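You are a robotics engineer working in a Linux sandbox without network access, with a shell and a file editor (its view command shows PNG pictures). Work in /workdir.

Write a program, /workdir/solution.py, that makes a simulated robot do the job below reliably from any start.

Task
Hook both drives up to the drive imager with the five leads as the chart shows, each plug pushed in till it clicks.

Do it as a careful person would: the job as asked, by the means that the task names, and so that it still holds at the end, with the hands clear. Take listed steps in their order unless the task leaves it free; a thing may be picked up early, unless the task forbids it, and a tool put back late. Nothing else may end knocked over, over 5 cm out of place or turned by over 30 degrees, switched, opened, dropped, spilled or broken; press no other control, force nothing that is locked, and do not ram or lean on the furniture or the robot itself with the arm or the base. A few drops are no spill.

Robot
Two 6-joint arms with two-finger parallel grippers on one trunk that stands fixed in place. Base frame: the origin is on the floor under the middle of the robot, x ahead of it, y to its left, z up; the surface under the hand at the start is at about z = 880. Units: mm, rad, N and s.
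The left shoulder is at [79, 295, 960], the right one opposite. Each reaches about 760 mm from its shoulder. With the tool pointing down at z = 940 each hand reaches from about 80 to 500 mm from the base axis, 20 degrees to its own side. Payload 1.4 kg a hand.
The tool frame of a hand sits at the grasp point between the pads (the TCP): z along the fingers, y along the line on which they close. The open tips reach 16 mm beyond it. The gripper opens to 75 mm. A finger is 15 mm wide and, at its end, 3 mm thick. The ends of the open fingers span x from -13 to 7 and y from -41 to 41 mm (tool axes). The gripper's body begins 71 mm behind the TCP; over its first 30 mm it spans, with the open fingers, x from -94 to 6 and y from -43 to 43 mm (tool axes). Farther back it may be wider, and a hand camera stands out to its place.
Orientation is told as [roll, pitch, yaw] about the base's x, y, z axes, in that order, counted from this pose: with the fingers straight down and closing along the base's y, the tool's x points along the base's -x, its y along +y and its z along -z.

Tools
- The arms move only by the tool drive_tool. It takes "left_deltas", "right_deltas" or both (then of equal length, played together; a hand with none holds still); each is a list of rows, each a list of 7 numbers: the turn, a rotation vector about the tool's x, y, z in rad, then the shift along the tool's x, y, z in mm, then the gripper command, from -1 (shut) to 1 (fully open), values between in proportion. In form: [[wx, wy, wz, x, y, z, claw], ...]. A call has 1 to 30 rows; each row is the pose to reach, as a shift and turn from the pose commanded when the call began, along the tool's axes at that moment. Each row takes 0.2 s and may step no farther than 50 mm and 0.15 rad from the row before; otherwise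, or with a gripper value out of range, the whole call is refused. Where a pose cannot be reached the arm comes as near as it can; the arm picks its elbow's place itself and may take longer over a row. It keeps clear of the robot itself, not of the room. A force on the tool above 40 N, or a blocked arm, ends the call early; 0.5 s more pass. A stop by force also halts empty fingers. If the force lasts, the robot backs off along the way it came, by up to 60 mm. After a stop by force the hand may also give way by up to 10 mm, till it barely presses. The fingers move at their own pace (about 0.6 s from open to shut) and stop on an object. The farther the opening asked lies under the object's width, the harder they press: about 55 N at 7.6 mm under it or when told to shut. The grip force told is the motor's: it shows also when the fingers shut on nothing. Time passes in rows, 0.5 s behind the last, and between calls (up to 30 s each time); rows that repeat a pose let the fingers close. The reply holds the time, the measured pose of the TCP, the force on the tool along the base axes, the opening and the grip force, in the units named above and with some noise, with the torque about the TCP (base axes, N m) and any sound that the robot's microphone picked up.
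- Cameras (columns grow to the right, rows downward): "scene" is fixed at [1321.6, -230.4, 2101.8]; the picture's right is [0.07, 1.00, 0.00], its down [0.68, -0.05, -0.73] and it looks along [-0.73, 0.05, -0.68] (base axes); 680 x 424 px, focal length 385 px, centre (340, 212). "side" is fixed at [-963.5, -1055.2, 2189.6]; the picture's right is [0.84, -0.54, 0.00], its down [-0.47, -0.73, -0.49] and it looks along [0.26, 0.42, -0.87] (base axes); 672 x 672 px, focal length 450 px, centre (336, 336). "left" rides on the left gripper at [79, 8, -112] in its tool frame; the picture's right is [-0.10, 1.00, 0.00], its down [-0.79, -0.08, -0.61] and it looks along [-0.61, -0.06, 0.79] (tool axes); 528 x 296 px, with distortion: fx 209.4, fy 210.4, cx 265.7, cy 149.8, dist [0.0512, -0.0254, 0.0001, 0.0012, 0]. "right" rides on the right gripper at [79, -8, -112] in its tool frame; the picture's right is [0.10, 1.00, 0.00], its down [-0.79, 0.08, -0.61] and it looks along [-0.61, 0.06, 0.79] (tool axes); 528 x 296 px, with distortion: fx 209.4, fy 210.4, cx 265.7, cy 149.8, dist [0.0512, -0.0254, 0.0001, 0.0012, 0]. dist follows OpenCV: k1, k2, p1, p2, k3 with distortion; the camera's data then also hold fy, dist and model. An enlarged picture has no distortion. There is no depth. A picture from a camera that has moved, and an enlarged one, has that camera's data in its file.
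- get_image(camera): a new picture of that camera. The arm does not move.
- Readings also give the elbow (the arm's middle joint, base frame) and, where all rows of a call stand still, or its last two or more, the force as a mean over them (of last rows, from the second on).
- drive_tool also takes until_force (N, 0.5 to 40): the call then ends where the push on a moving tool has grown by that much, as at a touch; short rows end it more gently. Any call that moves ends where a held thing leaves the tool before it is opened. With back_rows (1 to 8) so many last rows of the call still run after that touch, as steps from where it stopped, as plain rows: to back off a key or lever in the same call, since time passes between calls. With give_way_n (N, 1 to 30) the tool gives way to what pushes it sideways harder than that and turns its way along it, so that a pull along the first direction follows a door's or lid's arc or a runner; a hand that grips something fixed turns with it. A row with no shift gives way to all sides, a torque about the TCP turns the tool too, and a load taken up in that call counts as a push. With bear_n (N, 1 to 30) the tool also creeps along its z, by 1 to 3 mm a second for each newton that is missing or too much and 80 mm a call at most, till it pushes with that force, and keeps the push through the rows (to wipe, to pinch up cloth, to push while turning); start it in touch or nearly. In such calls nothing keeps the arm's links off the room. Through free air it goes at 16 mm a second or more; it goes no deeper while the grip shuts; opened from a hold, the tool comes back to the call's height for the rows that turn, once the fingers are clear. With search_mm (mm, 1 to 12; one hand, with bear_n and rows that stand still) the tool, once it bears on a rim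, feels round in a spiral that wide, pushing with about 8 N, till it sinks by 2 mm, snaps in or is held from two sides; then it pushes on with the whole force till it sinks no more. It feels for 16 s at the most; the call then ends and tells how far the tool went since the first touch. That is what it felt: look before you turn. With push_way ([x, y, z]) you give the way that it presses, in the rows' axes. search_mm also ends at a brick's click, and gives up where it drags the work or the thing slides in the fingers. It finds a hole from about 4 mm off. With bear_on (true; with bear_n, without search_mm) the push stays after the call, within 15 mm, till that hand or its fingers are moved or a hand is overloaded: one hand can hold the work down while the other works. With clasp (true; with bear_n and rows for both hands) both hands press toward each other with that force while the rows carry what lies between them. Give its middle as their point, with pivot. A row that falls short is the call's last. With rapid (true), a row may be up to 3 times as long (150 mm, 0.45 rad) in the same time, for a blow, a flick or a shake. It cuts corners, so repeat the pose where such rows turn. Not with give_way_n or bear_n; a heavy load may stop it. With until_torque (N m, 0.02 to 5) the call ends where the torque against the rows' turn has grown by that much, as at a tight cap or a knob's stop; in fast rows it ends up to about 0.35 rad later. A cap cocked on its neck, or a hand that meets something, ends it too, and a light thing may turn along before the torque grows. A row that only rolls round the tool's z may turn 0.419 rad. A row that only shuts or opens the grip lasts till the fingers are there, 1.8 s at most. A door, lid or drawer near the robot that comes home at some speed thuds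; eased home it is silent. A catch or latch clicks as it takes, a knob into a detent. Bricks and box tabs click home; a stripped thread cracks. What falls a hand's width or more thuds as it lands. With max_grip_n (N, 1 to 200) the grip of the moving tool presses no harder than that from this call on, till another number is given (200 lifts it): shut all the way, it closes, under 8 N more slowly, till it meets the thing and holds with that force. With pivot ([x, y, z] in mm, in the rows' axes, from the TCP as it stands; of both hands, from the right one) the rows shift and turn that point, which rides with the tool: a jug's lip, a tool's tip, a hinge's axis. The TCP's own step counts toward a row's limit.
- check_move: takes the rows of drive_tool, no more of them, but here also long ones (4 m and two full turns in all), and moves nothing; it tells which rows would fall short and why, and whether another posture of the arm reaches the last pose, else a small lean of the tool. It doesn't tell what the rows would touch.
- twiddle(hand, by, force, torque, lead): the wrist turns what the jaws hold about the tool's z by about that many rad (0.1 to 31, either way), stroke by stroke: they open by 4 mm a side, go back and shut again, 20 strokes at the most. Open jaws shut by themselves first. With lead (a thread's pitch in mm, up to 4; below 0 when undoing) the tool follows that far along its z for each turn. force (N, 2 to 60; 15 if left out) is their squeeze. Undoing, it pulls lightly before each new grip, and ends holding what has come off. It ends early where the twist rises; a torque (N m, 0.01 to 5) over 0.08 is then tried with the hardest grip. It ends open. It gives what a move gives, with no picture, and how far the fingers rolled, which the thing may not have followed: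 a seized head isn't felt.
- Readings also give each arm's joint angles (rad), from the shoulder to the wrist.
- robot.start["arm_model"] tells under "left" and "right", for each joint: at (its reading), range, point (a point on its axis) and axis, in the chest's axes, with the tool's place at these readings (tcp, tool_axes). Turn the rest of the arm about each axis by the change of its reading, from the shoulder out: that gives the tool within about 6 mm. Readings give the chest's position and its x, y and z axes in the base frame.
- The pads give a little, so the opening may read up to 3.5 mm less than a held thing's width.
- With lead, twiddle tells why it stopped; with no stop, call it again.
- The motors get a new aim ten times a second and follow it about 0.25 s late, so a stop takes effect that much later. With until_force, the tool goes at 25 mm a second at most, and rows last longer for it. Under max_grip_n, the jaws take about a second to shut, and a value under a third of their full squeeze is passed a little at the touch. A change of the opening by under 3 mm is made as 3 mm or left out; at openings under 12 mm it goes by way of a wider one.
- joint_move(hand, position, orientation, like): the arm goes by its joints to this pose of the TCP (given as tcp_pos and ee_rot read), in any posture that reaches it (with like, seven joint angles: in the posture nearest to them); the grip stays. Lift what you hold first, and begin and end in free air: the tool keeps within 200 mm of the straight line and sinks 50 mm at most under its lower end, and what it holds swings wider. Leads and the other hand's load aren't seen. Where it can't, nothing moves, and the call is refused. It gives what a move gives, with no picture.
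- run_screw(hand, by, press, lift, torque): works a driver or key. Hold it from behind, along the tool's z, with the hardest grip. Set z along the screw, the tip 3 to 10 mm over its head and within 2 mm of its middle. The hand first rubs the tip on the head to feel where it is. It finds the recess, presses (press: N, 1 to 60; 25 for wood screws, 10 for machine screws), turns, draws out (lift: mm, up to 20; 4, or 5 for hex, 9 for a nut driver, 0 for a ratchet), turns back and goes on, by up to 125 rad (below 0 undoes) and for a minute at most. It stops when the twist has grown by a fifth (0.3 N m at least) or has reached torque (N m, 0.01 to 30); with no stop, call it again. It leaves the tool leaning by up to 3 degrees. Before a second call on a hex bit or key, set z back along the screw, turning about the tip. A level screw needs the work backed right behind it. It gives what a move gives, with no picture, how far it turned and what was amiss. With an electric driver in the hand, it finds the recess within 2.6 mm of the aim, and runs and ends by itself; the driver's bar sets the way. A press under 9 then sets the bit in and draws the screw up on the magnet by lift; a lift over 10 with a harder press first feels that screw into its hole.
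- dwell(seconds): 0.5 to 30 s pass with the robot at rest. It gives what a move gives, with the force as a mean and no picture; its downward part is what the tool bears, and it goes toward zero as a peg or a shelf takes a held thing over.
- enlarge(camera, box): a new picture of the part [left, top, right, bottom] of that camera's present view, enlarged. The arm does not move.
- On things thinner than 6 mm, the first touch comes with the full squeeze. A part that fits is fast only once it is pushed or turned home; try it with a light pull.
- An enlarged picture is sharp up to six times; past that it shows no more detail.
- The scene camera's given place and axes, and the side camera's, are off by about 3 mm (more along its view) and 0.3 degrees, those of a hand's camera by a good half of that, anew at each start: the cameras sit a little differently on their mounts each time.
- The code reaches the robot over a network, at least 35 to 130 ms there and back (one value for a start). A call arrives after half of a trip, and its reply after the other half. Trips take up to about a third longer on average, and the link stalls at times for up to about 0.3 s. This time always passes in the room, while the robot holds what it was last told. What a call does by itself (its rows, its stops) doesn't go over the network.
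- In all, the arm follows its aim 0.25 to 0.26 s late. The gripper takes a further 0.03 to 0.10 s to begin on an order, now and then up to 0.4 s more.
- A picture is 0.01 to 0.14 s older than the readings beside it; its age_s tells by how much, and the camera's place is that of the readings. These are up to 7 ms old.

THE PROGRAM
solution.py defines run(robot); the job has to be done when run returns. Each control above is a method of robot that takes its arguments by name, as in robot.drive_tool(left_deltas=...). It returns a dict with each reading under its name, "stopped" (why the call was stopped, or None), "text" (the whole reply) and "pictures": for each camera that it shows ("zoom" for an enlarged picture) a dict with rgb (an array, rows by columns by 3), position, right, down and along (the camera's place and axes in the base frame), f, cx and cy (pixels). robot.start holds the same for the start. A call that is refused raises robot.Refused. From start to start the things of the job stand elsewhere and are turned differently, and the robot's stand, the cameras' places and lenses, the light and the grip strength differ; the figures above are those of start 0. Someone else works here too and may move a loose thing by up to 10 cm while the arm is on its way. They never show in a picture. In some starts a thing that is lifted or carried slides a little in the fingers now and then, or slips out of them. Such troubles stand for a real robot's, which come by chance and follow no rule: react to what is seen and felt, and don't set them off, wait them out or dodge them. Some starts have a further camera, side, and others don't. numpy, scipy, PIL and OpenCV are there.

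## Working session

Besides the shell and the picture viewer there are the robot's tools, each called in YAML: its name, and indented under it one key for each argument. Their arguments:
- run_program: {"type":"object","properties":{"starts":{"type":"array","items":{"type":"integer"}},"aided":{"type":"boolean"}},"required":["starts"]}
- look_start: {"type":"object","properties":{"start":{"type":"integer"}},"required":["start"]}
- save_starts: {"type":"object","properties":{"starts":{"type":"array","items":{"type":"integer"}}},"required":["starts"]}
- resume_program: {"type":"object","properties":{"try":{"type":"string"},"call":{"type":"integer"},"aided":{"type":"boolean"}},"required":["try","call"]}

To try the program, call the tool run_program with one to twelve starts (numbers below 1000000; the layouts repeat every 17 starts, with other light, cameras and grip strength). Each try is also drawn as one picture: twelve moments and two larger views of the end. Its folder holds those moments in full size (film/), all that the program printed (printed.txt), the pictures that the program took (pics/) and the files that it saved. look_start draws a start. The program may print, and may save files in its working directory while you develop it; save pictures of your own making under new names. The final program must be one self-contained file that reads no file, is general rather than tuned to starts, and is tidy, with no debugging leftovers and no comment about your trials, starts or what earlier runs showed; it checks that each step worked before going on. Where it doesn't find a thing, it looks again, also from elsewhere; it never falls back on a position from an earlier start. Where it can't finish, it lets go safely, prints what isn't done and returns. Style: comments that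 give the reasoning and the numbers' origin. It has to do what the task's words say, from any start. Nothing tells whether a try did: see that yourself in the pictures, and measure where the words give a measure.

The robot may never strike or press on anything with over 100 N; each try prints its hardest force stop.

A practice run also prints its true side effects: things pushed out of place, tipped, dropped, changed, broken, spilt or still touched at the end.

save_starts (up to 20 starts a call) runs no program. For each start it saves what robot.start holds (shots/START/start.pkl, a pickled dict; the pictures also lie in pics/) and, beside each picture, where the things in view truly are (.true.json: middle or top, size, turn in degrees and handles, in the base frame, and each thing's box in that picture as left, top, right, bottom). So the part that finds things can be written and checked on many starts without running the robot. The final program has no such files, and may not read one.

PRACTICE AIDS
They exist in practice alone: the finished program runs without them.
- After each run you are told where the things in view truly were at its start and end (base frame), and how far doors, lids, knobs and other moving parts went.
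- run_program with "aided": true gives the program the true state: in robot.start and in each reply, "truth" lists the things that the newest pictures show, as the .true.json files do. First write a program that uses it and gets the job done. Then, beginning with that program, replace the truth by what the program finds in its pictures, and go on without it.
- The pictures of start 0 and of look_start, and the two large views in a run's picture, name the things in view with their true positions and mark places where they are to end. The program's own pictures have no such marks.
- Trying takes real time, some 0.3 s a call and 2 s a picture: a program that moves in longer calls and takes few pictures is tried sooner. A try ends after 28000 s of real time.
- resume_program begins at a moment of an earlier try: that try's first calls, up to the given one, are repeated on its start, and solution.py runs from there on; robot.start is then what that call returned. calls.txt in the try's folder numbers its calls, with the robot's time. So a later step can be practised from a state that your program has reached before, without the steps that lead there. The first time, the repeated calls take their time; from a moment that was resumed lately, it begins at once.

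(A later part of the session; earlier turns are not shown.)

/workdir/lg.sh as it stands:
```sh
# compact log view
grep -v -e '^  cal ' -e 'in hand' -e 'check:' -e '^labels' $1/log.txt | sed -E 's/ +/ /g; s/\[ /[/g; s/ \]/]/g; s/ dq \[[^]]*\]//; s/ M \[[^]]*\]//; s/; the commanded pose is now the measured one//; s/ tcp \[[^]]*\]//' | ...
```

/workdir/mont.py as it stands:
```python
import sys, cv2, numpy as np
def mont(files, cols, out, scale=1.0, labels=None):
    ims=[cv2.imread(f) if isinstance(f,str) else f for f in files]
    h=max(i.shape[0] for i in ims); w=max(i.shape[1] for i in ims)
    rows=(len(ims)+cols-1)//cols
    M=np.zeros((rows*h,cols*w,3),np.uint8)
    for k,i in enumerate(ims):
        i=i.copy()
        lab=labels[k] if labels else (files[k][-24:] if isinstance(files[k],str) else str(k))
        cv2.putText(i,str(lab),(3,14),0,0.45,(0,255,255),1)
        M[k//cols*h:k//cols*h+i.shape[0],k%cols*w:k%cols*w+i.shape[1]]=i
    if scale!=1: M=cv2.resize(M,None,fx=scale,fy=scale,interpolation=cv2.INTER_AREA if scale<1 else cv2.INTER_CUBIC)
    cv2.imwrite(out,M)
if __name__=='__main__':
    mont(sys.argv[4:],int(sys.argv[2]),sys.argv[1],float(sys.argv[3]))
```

```bash
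cd /workdir && cat src/e_job.py
```

```text
# ---------------------------------------------------------------- the job

# The chart's five leads, each with its left socket first. A cord that is in stands out as an arch,
# under which no loose plug may slide. So the leads overlap in turn from the middle outward, and
# each one waits on the outer side of those before it.
CHART = [("green", "source serial", "imager source serial"),
         ("red", "source data", "imager source data"),
         ("yellow", "source power", "imager source power"),
         ("yellow", "imager target power", "target power"),
         ("blue", "imager target data", "target data")]
SPAN = 175.0          # a plug that lies farther to the side of its fellow is drawn along by the stiff cord
MOST_SPAN = 390.0     # and that far at most, so that it is drawn a cord's length and no more
TIME_LIMIT = 3600.0   # s: six minutes a plug, after which trying on would only do harm
CARRY_COST = 150.0    # what one more carry counts as in choosing where to lay a lead


class Link:
    """A line of the chart."""

    def __init__(self, colour, *names):
        self.colour, self.kind, self.names = colour, KIND[colour], names
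        self.sockets = [SOCKETS[name] for name in names]
        self.state = dict.fromkeys(self.sockets, "empty")          # or "part way", or "home"
        self.clicked = set()                                       # sockets whose plug was heard to click
        self.middle = np.mean(self.sockets)
        self.zone = self.sockets[1] - 25, self.sockets[0] + 25     # what its cord takes up once it is in
        self.sites = []                                            # where its lead has been laid down
        self.misses = 0                                            # tries in a row that got no plug in

    @property
    def open(self):
        return [y for y in self.sockets if self.state[y] == "empty"]

    @property
    def anchor(self):
        """The socket that has its plug, while the other is open."""
        return next(y for y in self.sockets if y not in self.open)

    def overlap(self, low, high):
        return max(0, min(high, self.zone[1]) - max(low, self.zone[0]))

    def leaves_clear(self, socket, y, others):
        """Whether a plug that lies at y stays clear of these links' cords when its fellow goes into this socket."""
        ends, half = socket + np.clip(y - socket, -SPAN, SPAN), WIDTH[self.kind] / 2
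        return not any(other.overlap(ends - half, ends + half) for other in others)


class Job:
    """Chooses, from a fresh plan of the bench each time, the next step toward the chart's hook-up."""

    def __init__(self, robot):
        self.arms = [Arm(robot, "left"), Arm(robot, "right")]
        self.links = [Link(*line) for line in CHART]
        self.plan, self.loose = None, []
        self.avoid = []                 # places where a grip on a cord, or putting a plug down, has been tried

    def seated(self, but=None):
        """The corners of the plugs that are in their sockets."""
        return [plug_solid(seat_of(y), link.kind, 1.5)
                for link in self.links for y in link.sockets if y not in link.open and y != but]

    def arm_for(self, y):
        return self.arms[0 if y > 0 else 1]

    def use(self, arm):
        """Park every arm but this one."""
        for other in self.arms:
            if other is not arm:
                other.park()
        return arm

    def look_at(self, *patches):
        """Add these patches to the plan, and find in it the leads that are still wanted."""
        for x, y in patches:
            self.use(self.arm_for(y)).look_over(self.plan, x, y)
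        colours = {link.colour for link in self.links if link.open}
        self.loose = [lead for colour in sorted(colours) for lead in self.plan.loose(colour)]
        show(self)  #dbg

    def lead_for(self, link):
        """The loose lead that serves this link: of its colour, and nearer to it than to the other such link."""
        def distance(lead, to):
            if len(to.open) == 1:
                return lead.gap_to((BOOT_X, to.anchor)) + 200 * len(lead.plugs) - 400
            return np.hypot(lead.middle[0], lead.middle[1] - to.middle)

        rivals = [other for other in self.links if other.colour == link.colour and other.open]
        leads = [lead for lead in self.loose if lead.colour == link.colour]
        if len(leads) < len(rivals):
            leads = [lead for lead in leads if min(rivals, key=lambda to: distance(lead, to)) is link]
        return min(leads, key=lambda lead: distance(lead, link), default=None)

    def survey(self, link):
        """Look till the link's lead is found: in front of the devices, then beside and behind them."""
        side = np.sign(link.middle)
        self.plan = Plan(self.seated())
        for count, patches in enumerate([
                [(-130, -200 * side), (-130, 200 * side)], [(130, 350 * side)], [(-60, 400 * side), (-130, 30 * side)],
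                [(130, -350 * side)], [(-60, -400 * side), (170, 250 * side), (170, -250 * side)]]):
            self.look_at(*patches)
            lead = self.lead_for(link)
            if lead and (count >= 2 or len(lead.plugs) == 2 and len(lead.cords[0]) * STRIDE > 200):
                return lead
        return None

    def survey_loose_end(self, link):
        """Look for a lead's second plug; if none shows, go by the cord that leaves its first."""
        self.plan = Plan(self.seated())
        for patches in ([(-130, link.middle)], [(-130, link.anchor - 170), (-130, link.anchor + 170)]):
            self.look_at(*patches)
            lead = self.lead_for(link)
            if lead and np.hypot(*lead.middle - (BOOT_X, link.anchor)) < CORD_LENGTH + 30:
                return lead
        self.plan = Plan(self.seated())
        self.look_at((-130, link.anchor))
        return self.plan.trailing(link.colour, seat_of(link.anchor))

    def uppermost(self, lead):
        """The loose lead that lies on this one, or on that in turn; this one if none does."""
        for _ in range(2):
            lead = next((other for other in self.loose if other is not lead and self.plan.lies_on(other, lead)), lead)
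        return lead

    def link_for(self, lead, serving):
        """The link that a loose lead is meant for, while this one is being served."""
        if lead is self.lead_for(serving):
            return serving
        links = [link for link in self.links if link.colour == lead.colour and link.open]
        return min(links, key=lambda link: (link is serving, abs(link.middle - lead.middle[1])))

    def sites(self, lead, serving, waiting):
        """The places along the bench's front for this lead, the best first: each with how bad it is,
        and the loose leads that lie there. waiting holds the leads that wait for this one to be
        moved, each with the place that it is meant for."""
        link = self.link_for(lead, serving)
        before = [other for other in self.links if other is not link and (
            other is serving or len(other.open) < 2 or self.links.index(other) < self.links.index(link))]
        # A lead that has been laid twice and is still in the way is hardly worth laying again.
        moves = {other: max(0, len(self.link_for(other, serving).sites) - 1) for other in self.loose}
        sites = []
        for y in np.arange(UPSTAND_Y + 110, 430, 6):
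            spans = [way * (y - socket) + LAID_HALF for socket, way in zip(link.sockets, (-1, 1))
                     if way * (y - socket) > 0 and link.leaves_clear(socket, y + way * LAID_HALF, before)]
            span = min(spans, default=np.inf)
            cost = 0.1 * abs(y - link.middle) + (0.3 * max(0, span - SPAN) if span < MOST_SPAN - 15 else 2 * CARRY_COST)
            cost += 8 * sum(other.overlap(y - LAID_HALF - 20, y + LAID_HALF + 20) for other in before)
            cost += 8 * sum(max(0, 2 * LAID_HALF + 50 - abs(y - place)) for _, place in waiting)
            cost += 40 * sum(abs(y - place) < 10 for place in link.sites)
            strands = [(x, y + side * LAID_HALF) for x in range(-230, -20, 15) for side in (-1, -0.3, 0.3, 1)]
            gaps = {other: other.gap_to(strands).min() for other in self.loose if other is not lead}
            there = [other for other, gap in gaps.items() if gap < 18]
            cost += sum(min(0.4 * max(0, 36 - gap) ** 2, CARRY_COST) for gap in gaps.values())
            cost += 40 * sum(moves[other] for other in there)
            if not any(other in there for other, _ in waiting):
                sites.append((cost, y, there))
        return sorted(sites, key=lambda site: site[0])

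    def move_lead(self, lead, serving, waiting=()):
        """Carry a lead toward its sockets, or out of the way of the link that is being served; if its
        best place is taken, carry the lead that lies there instead. False if nothing can be carried."""
        sites, options = self.sites(lead, serving, waiting), []
        for grip in [grip for arm in self.arms for grip in cord_grips(arm, lead, self.plan, self.avoid)]:
            chosen = []
            for cost, y, there in sites:
                if len(chosen) < 4 and all(abs(y - other) > 50 for other in chosen):
                    path = grip.lay_path(y)
                    if all(grip.arm.slack(T) > -0.02 and lean_of(T) < 0.75 for T in path):
                        chosen.append(y)
                        options.append((cost + grip.cost + 40 * lean_of(path[1]), grip, y, there))
        barred = set()
        for cost, grip, y, there in sorted(options, key=lambda option: option[0]):
            if grip in barred or barred.intersection(there):
                continue
            if there:
                log(" site", y, "for", lead.colour, "taken by", there[0].colour, round(cost))  #dbg
                if self.move_lead(there[0], serving, (*waiting, (lead, y))):
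                    return True
                barred.add(there[0])
            elif not self.use(grip.arm).free_of_itself(shift(z=130) @ grip.tool, grip.tool):
                barred.add(grip)
            elif grip.arm.free_of_itself(*grip.lay_path(y)):
                log("CARRY", lead.colour, lead.middle, "by", grip.arm.side, "at", grip.point, "longer", grip.longer, "lean", round(lean_of(grip.tool), 2), "to", y, "cost", round(grip.cost), round(cost))  #dbg
                if carry(lead, grip, y, self.plan):
                    self.link_for(lead, serving).sites.append(y)
                else:
                    log("  CARRY FAILED")  #dbg
                    self.avoid.append(grip.point)
                return True
        log("NO CARRY", lead.colour, lead.middle, len(options))  #dbg
        return False

    def shift_loose_end(self, link, lead):
        """Move a lead's loose end by its cord: low along the bench if another cord may run over the
        plug, else through the air to the open side. False if the cord can't be taken."""
        home, heights = link.anchor, self.plan.heights()
        covered = lead.plugs and not self.has_room(link, lead.plugs[0], self.plan.clearance(lead))
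        options = []
        for grip in [grip for arm in self.arms for grip in cord_grips(arm, lead, self.plan, self.avoid, along=60)]:
            path = grip.draw_path()
            if np.linalg.norm(path[0][:2, 3] - grip.tool[:2, 3]) > 20:
                options.append((grip.cost + (0 if covered else 400), grip, path))
            for bend in () if covered else (2.2, -2.2, 1.8, -1.8):
                clear = link.leaves_clear(home, home + SPAN * np.sign(bend), self.arches(link))
                cost = 200 * (not clear) + 40 * abs(bend + wrap(grip.way)) + 100 * (2.2 - abs(bend))
                options.append((grip.cost + cost, grip, grip.swing_path(home, bend)))
        for _, grip, path in sorted(options, key=lambda option: option[0]):
            if (all(grip.arm.slack(T) > -0.02 and keeps_clear(heights, T, 30) for T in path)
                    and self.use(grip.arm).free_of_itself(shift(z=130) @ grip.tool, grip.tool, *path)):
                log("DRAW" if len(path) == 1 else "SWING", lead.colour, grip.arm.side, grip.point, grip.along, pstr(path[-1]))  #dbg
                draw(lead, grip, path, self.plan)
                self.avoid.append(grip.point)
                return True
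        log("NO DRAW", len(options))  #dbg
        return False

    def way_in(self, link, plug, y, heights):
        """An arm and a tilt with which this plug can go straight into the socket at y, if any. Only
        in the bench's front half may the robot's own body be in the way."""
        arms = sorted(self.arms, key=lambda arm: arm is not self.arm_for(y + plug[1, 3]))
        for arm, tilt in itertools.product(arms, TILTS) if lies_flat(plug) else ():
            tool = plug_grip(plug, tilt)
            if (can_take(arm, tool, WIDTH[link.kind], heights) and arm.slack(plug_grip(seat_of(y), tilt)) > 0.05
                    and (plug[0, 3] > -125 or self.use(arm).free_of_itself(shift(z=100) @ tool, tool))):
                return arm, tilt
        return None

    def arches(self, link):
        """The other links that have a plug in."""
        return [other for other in self.links if other is not link and len(other.open) < 2]

    def has_room(self, link, plug, clearance):
        """Whether no other cord runs over this plug or where the fingers go."""
        half = WIDTH[link.kind] / 2
        return read_plan(clearance, apply(plug, block((-18, -8, 2), (-half - 3, 0, half + 3), (0,)))).min() > 4

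    def first_plug(self, link, lead):
        """Which plug of a loose lead can go straight into which socket, if any, and by which arm and tilt."""
        heights = self.plan.heights()
        plugs = sorted(lead.plugs, key=lambda plug: -plug[1, 3])
        if len(plugs) < 2 or not all(lies_flat(plug) and abs(heading(plug)) < 0.9 for plug in plugs):
            return None
        clearance, options = self.plan.clearance(lead), []
        for first, other, y, way in ((*plugs, link.open[0], -1), (*plugs[::-1], link.open[1], 1)):
            # The plug that stays must end neither under the first one nor among other cords.
            span = way * (other[1, 3] - y)
            if (32 < span < MOST_SPAN and other[0, 3] < -30 and self.has_room(link, first, clearance)
                    and link.leaves_clear(y, other[1, 3], self.arches(link))):
                way_in = self.way_in(link, first, y, heights)
                if way_in:
                    cost = span + 100 * (way_in[0] is not self.arm_for(link.middle))
                    options.append((cost + CARRY_COST * len(self.in_the_way(link, lead, y)), first, y, *way_in))
        return min(options, key=lambda option: option[0])[1:] if options else None

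    def any_plug(self, link, lead):
        """For a lead that has one plug in, or can't be laid anew: any plug that can go into the open
        socket nearest to it, with that socket, the arm and the tilt."""
        for plug in lead.plugs:
            y = min(link.open, key=lambda y: abs(y - plug[1, 3]))
            way_in = self.way_in(link, plug, y, self.plan.heights())
            if way_in:
                return plug, y, *way_in
        return None

    def in_the_way(self, link, lead, y):
        """The other loose leads that lie before this link's sockets, or between its lead and the one at y."""
        ys = [*link.zone, y, *(plug[1, 3] for plug in lead.plugs)]
        return [other for other in self.loose if other is not lead and other.lies_in((-170, 0), (min(ys), max(ys)))]

    def move_plug(self, link, lead, places):
        """Put a lead's one loose plug down at the first of these places that is free and in reach."""
        plug, heights, clearance = lead.plugs[0], self.plan.heights(), self.plan.clearance(lead)
        width = across(plug, link.kind)
        grips = [(arm, tilt, reverse) for reverse in (False, True) for tilt in (0.3, 0.55, 0.0) for arm in self.arms
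                 if can_take(arm, plug_grip(plug, tilt, reverse), width, heights)]
        for place in places:
            room = read_plan(clearance, apply(place, [(-20, 0, 0), (0, 0, 0), (20, 0, 0)])).min()
            if room < WIDTH[link.kind] / 2 + 14 or place[1, 3] < UPSTAND_Y + 90:
                continue
            for (arm, *grip), roll in itertools.product(grips, (0,) if width != THICKNESS else (1, -1)):
                # A plug on its side is rolled by 55 degrees, past where it topples, and let go 14 mm up.
                rolled = shift(z=14 * abs(roll)) @ place @ pose(turn("x", 0.96 * roll))
                tool = rolled @ inv(place) @ plug_grip(place, *grip)
                if not can_take(arm, tool, width, heights):
                    continue
                if not self.use(arm).free_of_itself(shift(z=100) @ plug_grip(plug, *grip), plug_grip(plug, *grip)):
                    grips = [other for other in grips if other != (arm, *grip)]
                elif arm.free_of_itself(shift(z=70) @ tool, tool):
                    log("PLACE", link.colour, pstr(plug), "to", pstr(place), arm.side, grip, roll)  #dbg
                    link.misses += 1
                    if take_plug(arm, link.colour, plug, self.plan, *grip) is not None:
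                        set_down(arm, width, tool)
                        self.avoid.append(place[:2, 3])
                    return True
            if not grips:
                break
        log("NO PLACE", pstr(plug), len(grips))  #dbg
        return False

    def place_plug(self, link, lead):
        """Put a lead's second plug where, and as, it can be taken for its socket."""
        plug, heights, home, places = lead.plugs[0], self.plan.heights(), link.anchor, []
        choices = range(-190, -55, 20), range(60, 200, 18), (0.1, 0.5, 0.9, 1.3), (1, -1)
        for x, aside, yaw, side in itertools.product(*choices):
            place = lying(x, home + side * aside, side * yaw, link.kind)
            clear = x < -165 or link.leaves_clear(home, place[1, 3], self.arches(link))
            if clear and np.hypot(x - BOOT_X, aside) < SPAN + 35:
                # It stays best where its cord would leave it: 105 mm out, a span aside, turned outward.
                strain = 0.5 * abs(x + 105) + abs(aside - SPAN) + 60 * abs(yaw - 0.9)
                tried = sum(np.linalg.norm(place[:2, 3] - spot) < 25 for spot in self.avoid)
                places.append((strain + 0.3 * np.linalg.norm((place - plug)[:2, 3]) + 60 * tried, place))
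        places.sort(key=lambda place: place[0])
        usable = (place for _, place in places if self.way_in(link, place, link.open[0], heights))
        return self.move_plug(link, lead, usable)

    def haul_in(self, link, lead):
        """Draw a lead that hangs over the front edge onto the bench by its other plug. That takes
        more than its length, so the way is aslant, toward the bench's middle if it can be."""
        y = lead.middle[1]
        places = [lying(x, y + side * aside, side, link.kind)
                  for side in np.copysign(1, [-y, y]) for aside in (350, 380, 320, 290) for x in (-70, -100)]
        return self.move_plug(link, lead, places)

    def plug_in(self, link, plug, y, arm, tilt):
        """Take this plug and push it into the socket at y; if it doesn't go in, put it back."""
        log("PLUG", link.colour, pstr(plug), "to", y, arm.side, "tilt", tilt)  #dbg
        link.misses += 1
        held = take_plug(self.use(arm), link.colour, plug, self.plan, tilt)
        if held is None:
            return
        taken, insertion = arm.tool(), Insertion(arm, link.colour, held, y, self.seated())
        if insertion.run():
            log("  PUSH OK")  #dbg
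            link.state[y], link.misses = "home", 0
            link.clicked.add(y)
            let_go(arm, WIDTH[link.kind])
        elif insertion.stuck:
            log("  PUSH FAILED True")  #dbg
            # Let go, it straightens itself in the socket.
            link.state[y] = "part way"
            let_go(arm, WIDTH[link.kind])
            self.make_sure(link, y)
        else:
            log("  PUSH FAILED False")  #dbg
            set_down(arm, WIDTH[link.kind], taken)

    def stands_out(self, link, y):
        """How far the plug in this socket stands out of its seat: inf if none is there, None if the
        socket can't be made out. Unless it is plainly home, it is seen from a second place, and
        from a third if those two disagree."""
        seen, hidden = [], self.seated() + [plug_solid(seat_of(y), link.kind, 3)]
        for back in (75, 115, 50, 95):
            view = view_of_sockets(self.use(self.arm_for(y)), y, hidden, back)
            if view:
                seen.append(in_socket(view, link.colour, y))
                if seen[0] < HOME / 2 or len(seen) == 2 and np.isclose(*seen, atol=1) or len(seen) == 3:
                    break
        return np.median([out for out in seen if out < np.inf] or seen) if seen else None

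    def make_sure(self, link, y):
        """See whether the plug is home in this socket, and push it on if it may be only part way in."""
        for pushes in range(3):
            out = self.stands_out(link, y)
            if out is None:
                return
            limit = HOME_IF_CLICKED if pushes and y in link.clicked else HOME
            link.state[y] = "home" if out < limit else "part way" if out < np.inf else "empty"
            if out > HOME_IF_CLICKED:
                link.clicked.discard(y)
            if link.state[y] != "part way" or pushes == 2:
                return
            log("AGAIN", link.colour, y, out)  #dbg
            # One that has clicked won't click again, and a stop by force would back the hand off, plug and all.
            forces = PUSHES[:2] if y in link.clicked else PUSHES
            if push_again(self.arm_for(y), link.colour, y, out, self.seated(but=y), forces):
                link.clicked.add(y)

    def first_end(self, link, stubborn):
        """One step toward getting a lead's first plug in. False if there is nothing to try."""
        lead = self.survey(link)
        if lead is None:
            return False
        step = self.first_plug(link, lead)
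        in_the_way = self.in_the_way(link, lead, step[1]) if step else []
        on_top = self.uppermost(lead)
        for other in [on_top] * (on_top is not lead) + [lead] * (stubborn or not step) + in_the_way:
            if self.move_lead(self.uppermost(other), link):
                return True
        if len(lead.plugs) == 1 and lead.middle[0] < -150 and self.haul_in(link, lead):
            return True
        step = step or self.any_plug(link, lead)
        if step:
            self.plug_in(link, *step)
        return bool(step)

    def second_end(self, link, stubborn):
        """One step toward getting a lead's second plug in. False if there is nothing to try."""
        lead = self.survey_loose_end(link)
        if lead is None:
            return False
        if not lead.plugs:
            return self.shift_loose_end(link, lead)
        covered = not self.has_room(link, lead.plugs[0], self.plan.clearance(lead))
        if (stubborn or covered) and self.shift_loose_end(link, lead):
            return True
        step = self.any_plug(link, lead)
        if step:
            self.plug_in(link, *step)
            return True
        return self.place_plug(link, lead) or self.shift_loose_end(link, lead)

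    def attempt(self, step, *arguments):
        """A step that breaks off on an error puts down what it holds and counts as one to try again."""
        try:
            return step(*arguments)
        except Exception as error:
            log("ERROR", traceback.format_exc())  #dbg
            print(f"Had to break off {step.__name__}: {error!r}")
            for arm in self.arms:
                if arm.opening == 0:
                    here = arm.tool()
                    set_down(arm, WIDTH["power"], pose(here[:3, :3], (-90, here[1, 3], 20)))
            return True

    def orient(self):
        for arm in self.arms:
            if not arm.oriented:
                self.use(arm).find_devices()

    def connect(self, link):
        """Work on a link till both its plugs are in. Every step begins with a fresh look, so what has
        slipped or been moved is simply found again. A plug that fails twice is laid down anew."""
        for _ in range(16):
            if not link.open or max(arm.reply["clock"] for arm in self.arms) > TIME_LIMIT:
                return
            stubborn, link.misses = link.misses >= 2, link.misses if link.misses < 2 else 0
            if not self.attempt(self.first_end if len(link.open) == 2 else self.second_end, link, stubborn):
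                return

    def undone(self):
        return [(link, name, link.state[y]) for link in self.links for name, y in zip(link.names, link.sockets)
                if link.state[y] != "home"]

    def do(self):
        """Connect all links and then see that every plug is still home; go over it up to twice more."""
        for _ in range(3):
            self.attempt(self.orient)
            if all(arm.oriented for arm in self.arms):
                for link in self.links:
                    log("=====", link.names)  #dbg
                    self.connect(link)
                for y, link in sorted((y, link) for link in self.links for y in link.sockets):
                    self.attempt(self.make_sure, link, y)
            if not self.undone():
                return


def run(robot):
    """Do the job and end with both hands open and parked."""
    robot = Rec(robot)  #dbg
    job = Job(robot)
    job.use(None)
    job.do()
    job.use(None)
    log("RESULT", job.undone())  #dbg
    for link, name, state in job.undone():
        how = "not" if state == "empty" else "only part way"
        print(f"Not done: the {link.colour} lead is {how} in the {name} socket.")
    if not job.undone():
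        print("All ten plugs are home.")
```

```bash
cd /workdir && cat src/b3_plan.py; ls runs/047_start5018 | head -50; python3 pic.py runs/047_start5018 2 0.8 p399 p433 p448 p533 p922 p955
```

```text
# ---------------------------------------------------------------- what lies on the bench

CELL = 1.5                               # the plan's cell: a cord is almost three of them wide
GRID = np.dstack(np.meshgrid(np.arange(-310, 290, CELL), np.arange(-520, 560, CELL), indexing="ij"))
COARSEST = 3.0                           # mm a pixel at which a cord can still be seen
CORD_LENGTH, STRIDE = 300.0, 6.0         # from boot to boot, and the step in which it is traced
UPSTAND_Y = -470.0                       # the board that stands 40 mm beyond the mat's right edge


def cells_in(x, y):
    """A mask of the plan's cells within these two ranges."""
    return (GRID[..., 0] > x[0]) & (GRID[..., 0] < x[1]) & (GRID[..., 1] > y[0]) & (GRID[..., 1] < y[1])


def read_plan(plan, points):
    cells = (np.asarray(points)[..., :2] - GRID[0, 0]) / CELL
    return ndimage.map_coordinates(plan, np.moveaxis(cells, -1, 0), order=1, mode="nearest")


def disc(radius):
    return cv2.getStructuringElement(cv2.MORPH_ELLIPSE, (2 * round(radius / CELL) + 1,) * 2)


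def distance_to(mask):
    return ndimage.distance_transform_edt(~mask) * CELL if mask.any() else np.full(mask.shape, 999.0)


class Loose:
    """A lead that isn't in at both ends: the plugs that are seen on the bench, and its cord as traced
    from each. Where no plug is seen, this much cord is unseen before the trace begins."""

    def __init__(self, colour, plugs, cords, unseen=0.0):
        self.colour, self.plugs, self.cords, self.unseen = colour, plugs, cords, unseen
        bodies = [apply(plug, [(x, y * WIDTH[KIND[colour]] / 2, 0) for x in (-14, 0, 18) for y in (-1, 0, 1)])
                  for plug in plugs]
        self.points = np.vstack([*cords, *(body[:, :2] for body in bodies)])
        self.middle = np.mean([plug[:2, 3] for plug in plugs] or [cords[0][0]], axis=0)

    def gap_to(self, points):
        return np.linalg.norm(np.asarray(points)[..., None, :2] - self.points, axis=-1).min(-1)

    def lies_in(self, x, y):
        return np.any(np.all((self.points > (x[0], y[0])) & (self.points < (x[1], y[1])), axis=1))


class Plan:
    """The bench from above, put together from the sharpest pictures of each place."""

    def __init__(self, seated):
        self.seated = seated             # the corners of the plugs that are in their sockets
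        self.views, self.source = [], np.zeros(GRID.shape[:2], int)
        self.grain = np.full(GRID.shape[:2], COARSEST, np.float32)
        self.maps = {name: np.zeros_like(self.grain) for name in (*HUE, "mat")}

    def add(self, view, hidden):
        """Take over from this picture the cells that it shows more sharply than those before it."""
        hidden = cv2.dilate(np.maximum(hidden, view.covered_by(DEVICES + self.seated)), np.ones((5, 5)))
        for name in self.maps:
            view.maps[name] *= 1 - hidden
        points = apply(inv(view.camera), np.insert(GRID, 2, CORD_RADIUS, axis=2))
        uv = view.pixels(points)
        seen = view.inside(uv) & (points[..., 2] > 20) & (sample(hidden, uv) < 0.5)
        grain = np.sqrt(np.maximum(points[..., 2], 0) ** 3 / view.camera[2, 3]) / view.f
        # A plug is cut off at a picture's border, so another picture is preferred there.
        grain = np.minimum(grain + 1.0 * (distance_to(~seen) < 25), np.maximum(grain, COARSEST - 0.1))
        better = seen & (grain < self.grain)
        self.grain[better], self.source[better] = grain[better], len(self.views)
        for name, plan in self.maps.items():
            plan[better] = sample(view.maps[name], uv)[better]
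        self.views.append(view)
        self.seen = self.grain < COARSEST
        # The mat with the leads on it: 25 mm fill even two plugs side by side; its rim is left out.
        bare = np.uint8((self.maps["mat"] > 0.5) | ~self.seen)
        self.mat = self.seen & (cv2.erode(cv2.dilate(bare, disc(25)), disc(29)) > 0)

    def heights(self):
        """How high what stands on each cell reaches, with some millimetres to spare all round."""
        tall = self.seen & ~self.mat & cells_in((-200, 999), (UPSTAND_Y + 50, 999))
        heights = np.where(tall | (GRID[..., 1] < UPSTAND_Y), 340.0, 0.0).astype(np.float32)
        for corners in DEVICES + self.seated:
            x, y, z = np.sort(corners, axis=0)[[0, -1]].T
            heights = np.maximum(heights, np.float32(z[1] + 9) * cells_in(x, y))
        return cv2.dilate(heights, disc(4))

    def plugs(self, colour):
        """The plugs of this colour that lie on the mat, the best seen first."""
        # Only a plug's body holds a disc of 4.2 mm radius: the cords are 4 mm thick.
        room = distance_to(self.maps[colour] * self.mat < 0.5)
        found = []
        for _ in range(8):
            cell = np.unravel_index(room.argmax(), room.shape)
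            if room[cell] < 4.2:
                break
            near, view = np.linalg.norm(GRID - GRID[cell], axis=2) < 14, self.views[self.source[cell]]
            middle = view.project(np.append(GRID[near & (room > 0.8 * room[cell])].mean(0), CORD_RADIUS))
            plug, share = plug_at(view, colour, view.on_level(middle, THICKNESS / 2))
            room[near] = 0
            if share > 0.55 and all(np.linalg.norm((plug - other)[:3, 3]) > 8 for _, other in found):
                found.append((share, plug))
                room[np.linalg.norm(GRID - plug[:2, 3], axis=2) < 16] = 0
        return [plug for _, plug in sorted(found, key=lambda pair: -pair[0])]

    def follow(self, colour, plug):
        """The cord from this plug's boot on, as far as it can be seen: the best of many paths
        that grow by a stride at a time, keep to its colour and bend little."""
        ridge = np.where(self.mat, np.minimum(cv2.GaussianBlur(self.maps[colour], (0, 0), 0.8), 0.8) - 0.15, -0.03)
        paths = apply(plug, [[(-HALF_BODY - BOOT_LENGTH, 0, 0)]])[..., :2]
        ways, scores, bends = np.array([heading(plug) + np.pi]), np.zeros(1), np.linspace(-0.4, 0.4, 9)
        best = 0.0, paths[0]
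        for _ in range(int(CORD_LENGTH / STRIDE)):
            ways = (ways[:, None] + bends).ravel()
            parent = np.repeat(np.arange(len(paths)), len(bends))
            step = STRIDE * np.c_[np.cos(ways), np.sin(ways)]
            ends = paths[parent, -1] + step
            scores = ((scores[:, None] - 1.5 * bends**2).ravel()
                      + (read_plan(ridge, ends) + read_plan(ridge, ends - step / 2)) / 2)
            order = np.argsort(-scores)
            _, first = np.unique(np.round(np.c_[ends / 2, ways / 0.15])[order], axis=0, return_index=True)
            keep = order[np.sort(first)[:300]]
            paths = np.append(paths[parent[keep]], ends[keep, None], axis=1)
            ways, scores = ways[keep], scores[keep]
            if scores[0] > best[0]:
                best = scores[0], paths[0]
        return best[1]

    def loose(self, colour):
        """The leads of this colour that have a plug on the mat."""
        traced = [(plug, self.follow(colour, plug)) for plug in self.plugs(colour)]
        for k, (plug, cord) in enumerate(traced):
            if len(cord) < 4:        # a boot and a tip look alike where something hides the cord
                plug = plug @ pose(turn("y" if abs(plug[2, 1]) > 0.7 else "z", np.pi))
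                traced[k] = max(traced[k], (plug, self.follow(colour, plug)), key=lambda t: len(t[1]))
        traced.sort(key=lambda t: -len(t[1]))
        # Two plugs are of one lead if the cords traced from them meet, the more so at their boots.
        pairs = []
        for i, k in itertools.combinations(range(len(traced)), 2):
            gaps = np.linalg.norm(traced[i][1][:, None] - traced[k][1], axis=2)
            if gaps.min() < 60:
                pairs.append((gaps.min() + 0.2 * (gaps[0].min() + gaps[:, 0].min()), (i, k)))
        leads, free = [], set(range(len(traced)))
        for group in [pair for _, pair in sorted(pairs)] + [(k,) for k in sorted(free)]:
            if free.issuperset(group):
                free.difference_update(group)
                leads.append(Loose(colour, *zip(*(traced[k] for k in group))))
        return leads

    def trailing(self, colour, plug):
        """The lead that has this plug in a socket, from its cord alone; None if too little of it shows.
        It stands above the bench, so the plan has it displaced and enlarged."""
        view = self.views[0]
        cord = self.follow(colour, pose(plug[:3, :3], view.on_level(view.project(plug[:3, 3]), CORD_RADIUS)))
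        seen = STRIDE * (len(cord) - 1) * (1 - SOCKET_Z / view.camera[2, 3])
        return Loose(colour, [], [cord[::-1]], max(0, CORD_LENGTH - seen)) if seen > CORD_LENGTH / 2 else None

    def clearance(self, but=None):
        """Each cell's distance to the nearest lead, loose or plugged in, but for one."""
        taken = np.zeros(GRID.shape[:2], bool)
        for colour in HUE:
            cells = (self.maps[colour] > 0.3) & self.mat
            if but and colour == but.colour:
                cells[cells] = but.gap_to(GRID[cells]) > 16
            taken |= cells
        for corners in self.seated:
            taken |= cells_in(*np.sort(corners, axis=0)[[0, -1]].T[:2])
        return distance_to(taken)

    def lies_on(self, upper, lower):
        """Whether one lead hides more of another, along that one's middle line, than the other way round."""
        def hides(a, b):
            line = np.vstack([cord[:-1] + np.diff(cord, axis=0) * t for cord in b.cords for t in np.arange(4) / 4])
            line = line[a.gap_to(line) < 8]
            return np.clip(read_plan(self.maps[a.colour] - self.maps[b.colour], line) - 0.2, 0, 1).sum()
        return hides(upper, lower) > 0.3 + hides(lower, upper)
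calls.txt
film
film.png
log.txt
pics
plan020.png
plan048.png
plan078.png
plan1017.png
plan1084.png
plan1089.png
plan1099.png
plan1128.png
plan1133.png
plan1143.png
plan1149.png
plan116.png
plan1166.png
plan1218.png
plan1223.png
plan1233.png
plan1239.png
plan1256.png
plan151.png
plan181.png
plan218.png
plan248.png
plan253.png
plan282.png
plan306.png
plan338.png
plan343.png
plan353.png
plan384.png
plan389.png
plan399.png
plan433.png
plan438.png
plan448.png
plan474.png
plan479.png
plan489.png
plan518.png
plan523.png
plan533.png
plan560.png
plan565.png
plan575.png
plan599.png
plan604.png
['runs/047_start5018/plan399.png', 'runs/047_start5018/plan433.png', 'runs/047_start5018/plan448.png', 'runs/047_start5018/plan533.png', 'runs/047_start5018/plan922.png', 'runs/047_start5018/plan955.png']
```

View /workdir/v/m.png

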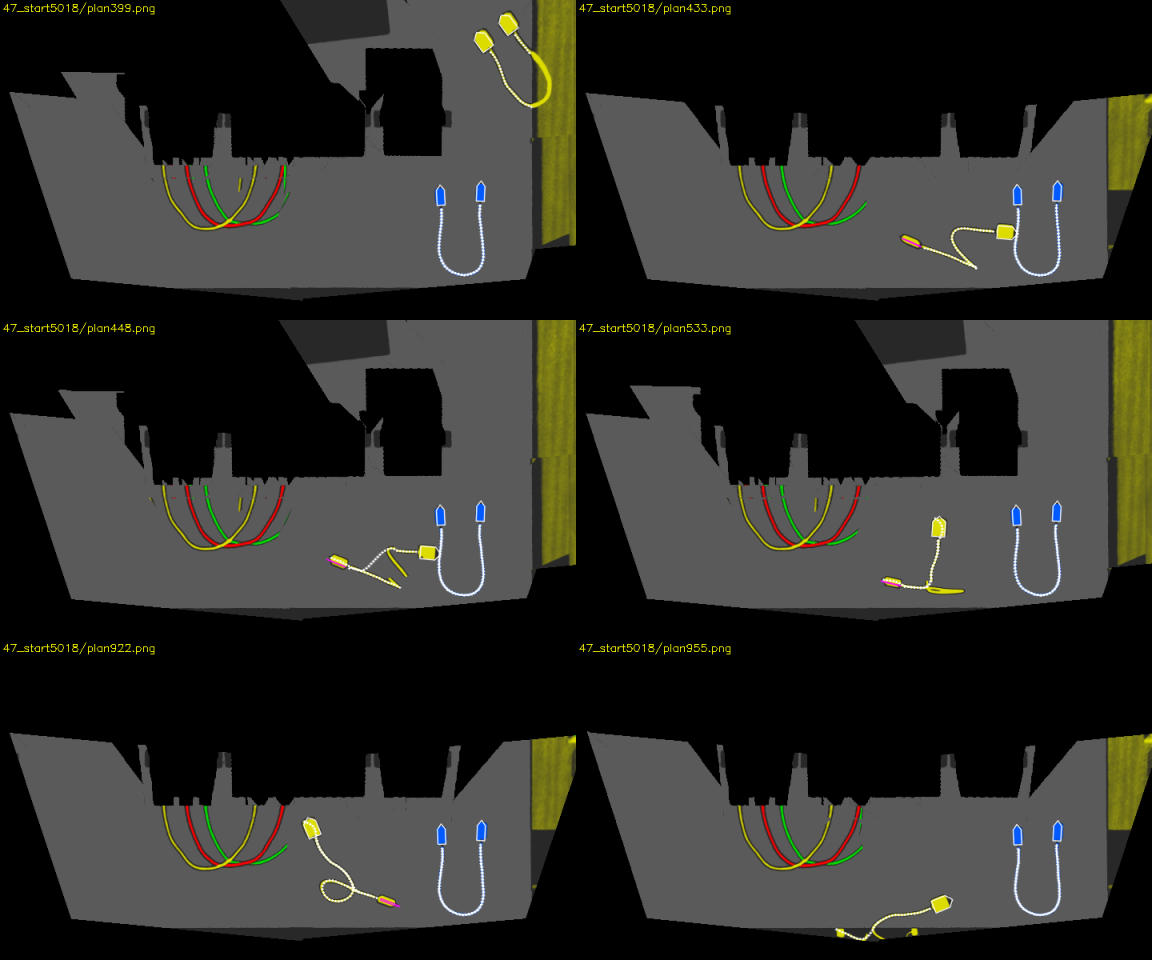

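```bash
cd /workdir && cat pic.py; ls runs/047_start5018/pics | sed -n '1,400p' | tr '\n' ' ' | cut -c1-3000; echo; sed -n '405,435p' runs/047_start5018/calls.txt | cut -c1-200
```

```text
import sys,glob,json,re,os
from mont import mont
import subprocess
def pics(run):
    # map call number -> zoom picture
    R=[json.loads(l) for l in open(run+'/rec.jsonl')]
    calls=[r['n'] for r in R if r['call']=='enlarge']
    files=sorted(glob.glob(run+'/pics/*_zoom.png'),key=lambda f:int(os.path.basename(f).split('_')[0]))
    return dict(zip(calls,files))
if __name__=='__main__':
    run=sys.argv[1]; m=pics(run); fs=[]
    for a in sys.argv[4:]:
        if a.startswith('p'): fs.append(f'{run}/plan{int(a[1:]):03d}.png')
        else: fs.append(m[min(c for c in m if c>=int(a))])
    print(fs)
    subprocess.run(['python3','mont.py','v/m.png',sys.argv[2],sys.argv[3],*fs])
000_left.json 000_left.png 000_right.json 000_right.png 000_scene.json 000_scene.png 000_side.json 000_side.png 005_zoom.json 005_zoom.png 006_zoom.json 006_zoom.png 010_zoom.json 010_zoom.png 011_zoom.json 011_zoom.png 014_zoom.json 014_zoom.png 015_zoom.json 015_zoom.png 017_zoom.json 017_zoom.png 021_zoom.json 021_zoom.png 022_zoom.json 022_zoom.png 024_zoom.json 024_zoom.png 029_zoom.json 029_zoom.png 032_zoom.json 032_zoom.png 042_zoom.json 042_zoom.png 049_zoom.json 049_zoom.png 050_zoom.json 050_zoom.png 052_zoom.json 052_zoom.png 056_zoom.json 056_zoom.png 057_zoom.json 057_zoom.png 059_zoom.json 059_zoom.png 066_zoom.json 066_zoom.png 068_zoom.json 068_zoom.png 080_zoom.json 080_zoom.png 085_zoom.json 085_zoom.png 086_zoom.json 086_zoom.png 089_zoom.json 089_zoom.png 092_zoom.json 092_zoom.png 093_zoom.json 093_zoom.png 096_zoom.json 096_zoom.png 098_zoom.json 098_zoom.png 099_zoom.json 099_zoom.png 1000_zoom.json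 1000_zoom.png 1004_zoom.json 1004_zoom.png 1005_zoom.json 1005_zoom.png 1007_zoom.json 1007_zoom.png 1010_zoom.json 1010_zoom.png 1011_zoom.json 1011_zoom.png 1014_zoom.json 1014_zoom.png 1016_zoom.json 1016_zoom.png 1017_zoom.json 1017_zoom.png 1019_zoom.json 1019_zoom.png 1021_zoom.json 1021_zoom.png 1022_zoom.json 1022_zoom.png 1024_zoom.json 1024_zoom.png 1026_zoom.json 1026_zoom.png 1027_zoom.json 1027_zoom.png 1029_zoom.json 1029_zoom.png 1033_zoom.json 1033_zoom.png 1035_zoom.json 1035_zoom.png 1044_zoom.json 1044_zoom.png 1045_zoom.json 1045_zoom.png 1047_zoom.json 1047_zoom.png 1050_zoom.json 1050_zoom.png 1051_zoom.json 1051_zoom.png 1053_zoom.json 1053_zoom.png 1055_zoom.json 1055_zoom.png 1056_zoom.json 1056_zoom.png 1061_zoom.json 1061_zoom.png 1062_zoom.json 1062_zoom.png 1065_zoom.json 1065_zoom.png 1066_zoom.json 1066_zoom.png 106_zoom.json 106_zoom.png 1074_zoom.json 1074_zoom.png 1075_zoom.json 1075_zoom.png 1077_zoom.json 1077_zoom.png 1079_zoom.json 1079_zoom.png 107_zoom.json 107_zoom.png 1080_zoom.json 1080_zoom.png 1086_zoom.json 1086_zoom.png 1087_zoom.json 1087_zoom.png 1089_zoom.json 1089_zoom.png 1090_zoom.json 1090_zoom.png 1098_zoom.json 1098_zoom.png 1099_zoom.json 1099_zoom.png 1101_zoom.json 1101_zoom.png 1102_zoom.json 1102_zoom.png 1104_zoom.json 1104_zoom.png 1105_zoom.json 1105_zoom.png 1107_zoom.json 1107_zoom.png 1108_zoom.json 1108_zoom.png 110_zoom.json 110_zoom.png 1110_zoom.json 1110_zoom.png 1111_zoom.json 1111_zoom.png 1113_zoom.json 1113_zoom.png 1114_zoom.json 1114_zoom.png 1117_zoom.json 1117_zoom.png 1118_zoom.json 1118_zoom.png 111_zoom.json 111_zoom.png 1120_zoom.json 1120_zoom.png 1121_zoom.json 1121_zoom.png 1123_zoom.json 1123_zoom.png 1124_zoom.json 1124_zoom.png 1126_zoom.json 1126_zoom.png 1127_zoom.json 1127_zoom.png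 1129_zoom.json 1129_zoom.png 1130_zoom.json 1130_zoom.png 1132_zoom.json 1132_zoom.png 1133_zoom.json 1133_zoom.png 1135_zoom.json 1135_zoom.png 1136_zoom.json 1136_zoom.png 1138_zoom.json 1138_zoom.png 1142_zoom.json 1142_zoom.png 1143_zoom.json 1143_zoom.pn

405 577.2 s enlarge
406 578.7 s drive_tool
407 578.8 s enlarge
408 581.3 s drive_tool
409 582.8 s drive_tool
410 584.2 s drive_tool
411 585.7 s drive_tool
412 587.1 s drive_tool
413 588.8 s drive_tool
414 590.0 s drive_tool
415 590.9 s joint_move
416 597.5 s drive_tool
417 598.8 s drive_tool
418 602.6 s drive_tool
419 602.8 s enlarge
420 604.0 s drive_tool
421 605.5 s drive_tool
422 609.5 s drive_tool
423 611.6 s drive_tool
424 611.7 s enlarge
425 611.9 s enlarge
426 613.5 s drive_tool
427 613.6 s enlarge
428 616.2 s drive_tool
429 618.7 s drive_tool
430 618.8 s enlarge
431 619.0 s enlarge
432 620.5 s drive_tool
433 620.7 s enlarge
434 626.5 s drive_tool
435 626.7 s enlarge
```

```bash
cd /workdir && grep -n "" runs/047_start5018/log.txt | sed -n '/CARRY yellow \[ *224/,/CARRY yellow \[-157/p' | cut -c1-220 | head -60
```

```text
266:CARRY yellow [ 224.93 -371.29] by right at [ 104.36 -412.09] longer 198.0 lean 0.38 to -168.0 cost 397 411
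267:  cal fit 0.97 [ 0.03  0.19  0.16  0.9   0.46 -0.6 ]
268:   cord offset [2. 0.] 0.84
269:    short 4.1 [0.36 0.77] F [-1.3 -0.8  1.3]
270:    short 4.1 [0.47 0.37] F [0.4 0.4 3.3]
271:    short 3.8 [0.38 0.47] F [-3.   0.   2.9]
272:    short 3.1 [0.38 0.87] F [-9.  -0.1  5.1]
273:    short 3.4 [ 0.48 -0.03] F [-2.1 -0.4  7.1]
274:412    down right [ 107.  -409.1   20.6] [ 23.3 -20.1 -10. ] cmd-read [ -0.6   1.1 -21.5] dq [  3  44  -3 -33   3   1] F [-2.1 -0.4  7.1] M [0.11 0.06 0.06] w 21.6 0.2  
275:413    shut right [ 110.1 -407.1   19. ] [ 23.4 -20.8 -10. ] cmd-read [ -3.7  -0.9 -19.9] dq [  0  37   1 -20   7  -1] F [-6.9  0.7  7.3] M [ 0.03  0.07 -0.03] w 2.1 53.8  
276:RESYNC [2.95 0.79 7.09] True
277:418    laid right [-209.1 -176.    22.4] [90.1 -0.3 -0.2] cmd-read [-2.1  0.  -1.4] dq [5 4 1 1 2 6] F [0.9 0.4 0.5] M [ 0.01  0.02 -0.02] w 2.1 54.4  
278:   over the edge 0
279:  cal fit 0.89 [-0.06  0.12 -0.1   0.51 -0.11 -0.27]
280:  cal fit 0.98 [-0.31 -0.3   0.07  0.53  0.42  1.38]
281:433 seen blue (-73,-342,-2) (-80,-268,2) [300, 300] | yellow (-146,-244,-94) (-167,-74,66 SIDE) [162, 102]
282:  cal fit 0.95 [-0.17  0.31  0.2   0.01  0.37 -1.25]
283:438 seen blue (-73,-342,-2) (-80,-268,2) [300, 300] | yellow (-146,-244,-94) (-167,-74,66 SIDE) [162, 102]
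284:  cal fit 0.93 [-0.23  0.29  0.2   0.05  0.6  -0.1 ]
285:  cal fit 0.9 [ 0.15 -0.32 -0.67 -1.1  -0.4   0.88]
286:448 seen blue (-74,-341,-2) (-81,-267,3) [300, 300] | yellow (-147,-242,-95) (-168,-75,67 SIDE) [180, 102]
287:CARRY yellow [-157.95 -159.2 ] by right at [-169.34  -89.52] longer 150.0 lean 0.0 to -114.0 cost 0 8
```

```bash
cd /workdir && python3 pic.py runs/047_start5018 2 0.8 407 419 433 438 922 940 && sh lg.sh runs/047_start5018 160 | sed -n '/CARRY yellow \[-134/,$p' | head -70
```

```text
['runs/047_start5018/pics/450_zoom.png', 'runs/047_start5018/pics/462_zoom.png', 'runs/047_start5018/pics/477_zoom.png', 'runs/047_start5018/pics/482_zoom.png', 'runs/047_start5018/pics/980_zoom.png', 'runs/047_start5018/pics/1000_zoom.png']
CARRY yellow [-134.3 -97.27] by left at [-99.41 -38.91] longer 150.0 lean 0.0 to -102.0 cost 0 16
 cord offset [-1. -1.] 0.85
 short 3.3 [0.55 -0.97] F [-0.1 0.4 0.9]
 short 2.9 [0.55 -1.16] F [-0.6 0.9 1.9]
 short 2.8 [0.55 -1.36] F [0.5 0.7 3.1]
 short 2.5 [0.45 -1.06] F [-0.5 1.2 5.5]
 short 2.2 [0.35 -1.06] F [-1.6 0.7 5.8]
935 down left [-99.3 -40.7 18.] [26.6 -0.1 0.] cmd-read [-0.4 -0.7 -20.4] F [-2. 2.2 6.7] w 22.4 0.2 
936 shut left [-99.1 -40.9 18.] [26.5 0.1 -0.1] cmd-read [-0.6 -0.5 -20.4] F [-0.7 1.3 7.6] w 2.1 53.9 
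RESYNC [2.57 -1.82 5.49] True
941 laid left [-215.9 -93.5 23.1] [-89.9 -0.3 0.8] cmd-read [-6.1 -0.5 -2.2] F [1.2 0. 0.4] w 2.0 54.3 
 over the edge 18
955 seen blue (-80,-268,3) (-73,-343,-3) [300, 300] | yellow (-206,-124,-67) [198]
960 seen blue (-80,-268,3) (-73,-343,-3) [300, 300] | yellow (-206,-124,-67) [198]
970 seen blue (-73,-342,-3) (-81,-267,3) [300, 300] | yellow (-206,-124,-67) [198]
CARRY yellow [-206.39 -124.42] by right at [-268.75 14.77] longer 162.0 lean 0.0 to -138.0 cost 12 22
calibrate failed
 cord offset [5. -30.] 0.5
 short 1.6 [-0.99 0.01] F [-1.2 0.3 -0.7]
 short -2.1 [-0.76 0.48] F [-0.3 0.2 0.7]
 short -5.2 [-1.03 0.64] F [-0.3 1.5 0.7]
979 down right [-265.3 -13.8 10.8] [123.7 -0.2 -0.3] cmd-read [0.4 -2.5 -3.2] F [-0.3 1.5 0.7] w 22.4 0.0 
980 shut right [-265.3 -14.1 10.] [123.7 -0. -0.2] cmd-read [0.4 -2.1 -2.4] F [-0.2 -0.2 0.1] w 0.0 36.3 
980 laid right [-265.3 -14.1 10.] [123.7 -0. -0.2] cmd-read [0.4 -2.1 -2.4] F [-0.2 -0.2 0.1] w 0.0 36.3 
 CARRY FAILED
===== ('imager target data', 'target data')
994 seen blue (-73,-342,-2) (-80,-268,2) [300, 300] | yellow (-206,-124,-67) [198]
PLUG blue [-80.6 -268.4 5.3] ypr [2.1 -0.3 -0.7] to -92 right tilt 0.5
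 hover [-76.6 -267. 5.6] ypr [3.2 0.3 -0.4] 1.0
 short -0.4 [0.2 -1.21] F [-0.2 -0.4 1.]
998 down right [-83.3 -268.6 17.2] [3.1 -28.4 -0.4] cmd-read [0.1 -1.1 -1.5] F [-0.2 -0.4 1.] w 24.6 0.1 
999 shut right [-82.2 -269. 17.4] [2.8 -28.5 0.2] cmd-read [-1. -0.7 -1.7] F [-0.1 0.5 0.3] w 13.8 54.5 
 tip [-17.9 2.2 0.2] ypr [-0.1 -0.5 -0.5] miss [3.19 -9.26] aim [0. 0.7]
 tip [1.6 1.2 -0.4] ypr [0.6 2.8 -0.3] miss [1.14 0.07] aim [0. 0.7]
 push 18 None 4.7 [-5.7 -1.9 -1.9]
 push 26 snap 7.6 [0.4 1.9 -0.3]
 push 18 None 7.9 [-6.6 -2.8 -0.8]
 PUSH OK
1017 seen blue (-85,-271,-59) [300] | yellow (-206,-125,-67) [132]
PLUG blue [-85.5 -271.1 5.3] ypr [-59.5 0.3 1.7] to -229.0 right tilt 0.5
 hover [-84.5 -269.8 6.2] ypr [-60.2 0.3 -0.3] 1.0
 short 0.4 [0.04 -1.25] F [-0.5 0. 1.2]
 short -2.9 [0.06 -0.74] F [-1.1 -0.4 1.1]
1022 down right [-87.9 -264.6 15.3] [-60.2 -28.2 0.3] cmd-read [-0.4 -1.2 -1.3] F [-1.1 -0.4 1.1] w 24.8 0.0 
1023 shut right [-87.1 -264.6 15.3] [-60.2 -28.2 0.5] cmd-read [-1.2 -1.2 -1.3] F [-0.3 0.7 1.4] w 14.0 53.3 
 tip [-14.2 3.9 3.7] ypr [-0.4 -1.3 -1.3] miss [4.71 -3.61] aim [0. 0.7]
 tip [0.3 1.4 0.1] ypr [0.5 0.8 0.3] miss [1.4 -0.1] aim [0. 0.7]
 push 18 None 2.2 [-0.1 1.3 0.3]
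 push 26 snap 7.0 [-3.9 -1.5 -1.1]
 push 18 None 7.0 [-1.6 2. -1.6]
 PUSH OK
 in socket blue -229.0 [-0.1 -0.1 0.] ypr [-0.4 -1. 0.2] 0.93
 in socket yellow -185.0 [-6.6 -0.2 -0.] ypr [-0.3 0.3 -0.2] 0.14
 in socket yellow -185.0 [-6.5 0. -0.] ypr [0.1 0.2 0.1] 0.15
 in socket blue -92 [-0.7 -0.7 -0.1] ypr [1.3 0.6 0.5] 0.85
 in socket yellow -45 [-7. -0. -0.] ypr [0.1 0.3 -0.1] 0.14
 in socket yellow -45 [-6.5 0. -0.] ypr [0.2 0.3 -0.] 0.16
 in socket green 3 [0.4 0.6 -0.] ypr [-1.5 -0.5 -0.5] 0.85
 in socket red 43 [0.2 0.8 -0.] ypr [-0.8 -0.4 -0.2] 0.85
 in socket yellow 90 [-0.3 0.8 -0.] ypr [-0.2 1.1 -0.4] 0.81
 in socket green 177.0 [0. 0.6 0.] ypr [-0.7 -1. -0.2] 0.88
 in socket red 210.0 [0.2 0. 0.] ypr [0.9 -1. -0.2] 0.93
 in socket yellow 249.0 [0.2 0.3 0.1] ypr [0.5 -0.5 -0.] 0.9
===== ('source serial', 'imager source serial')
===== ('source data', 'imager source data')
===== ('source power', 'imager source power')
===== ('imager target power', 'target power')
1084 seen yellow (-206,-124,-67) [198]
1089 seen yellow (-206,-124,-67) [198]
1099 seen yellow (-206,-124,-67) [198]
```

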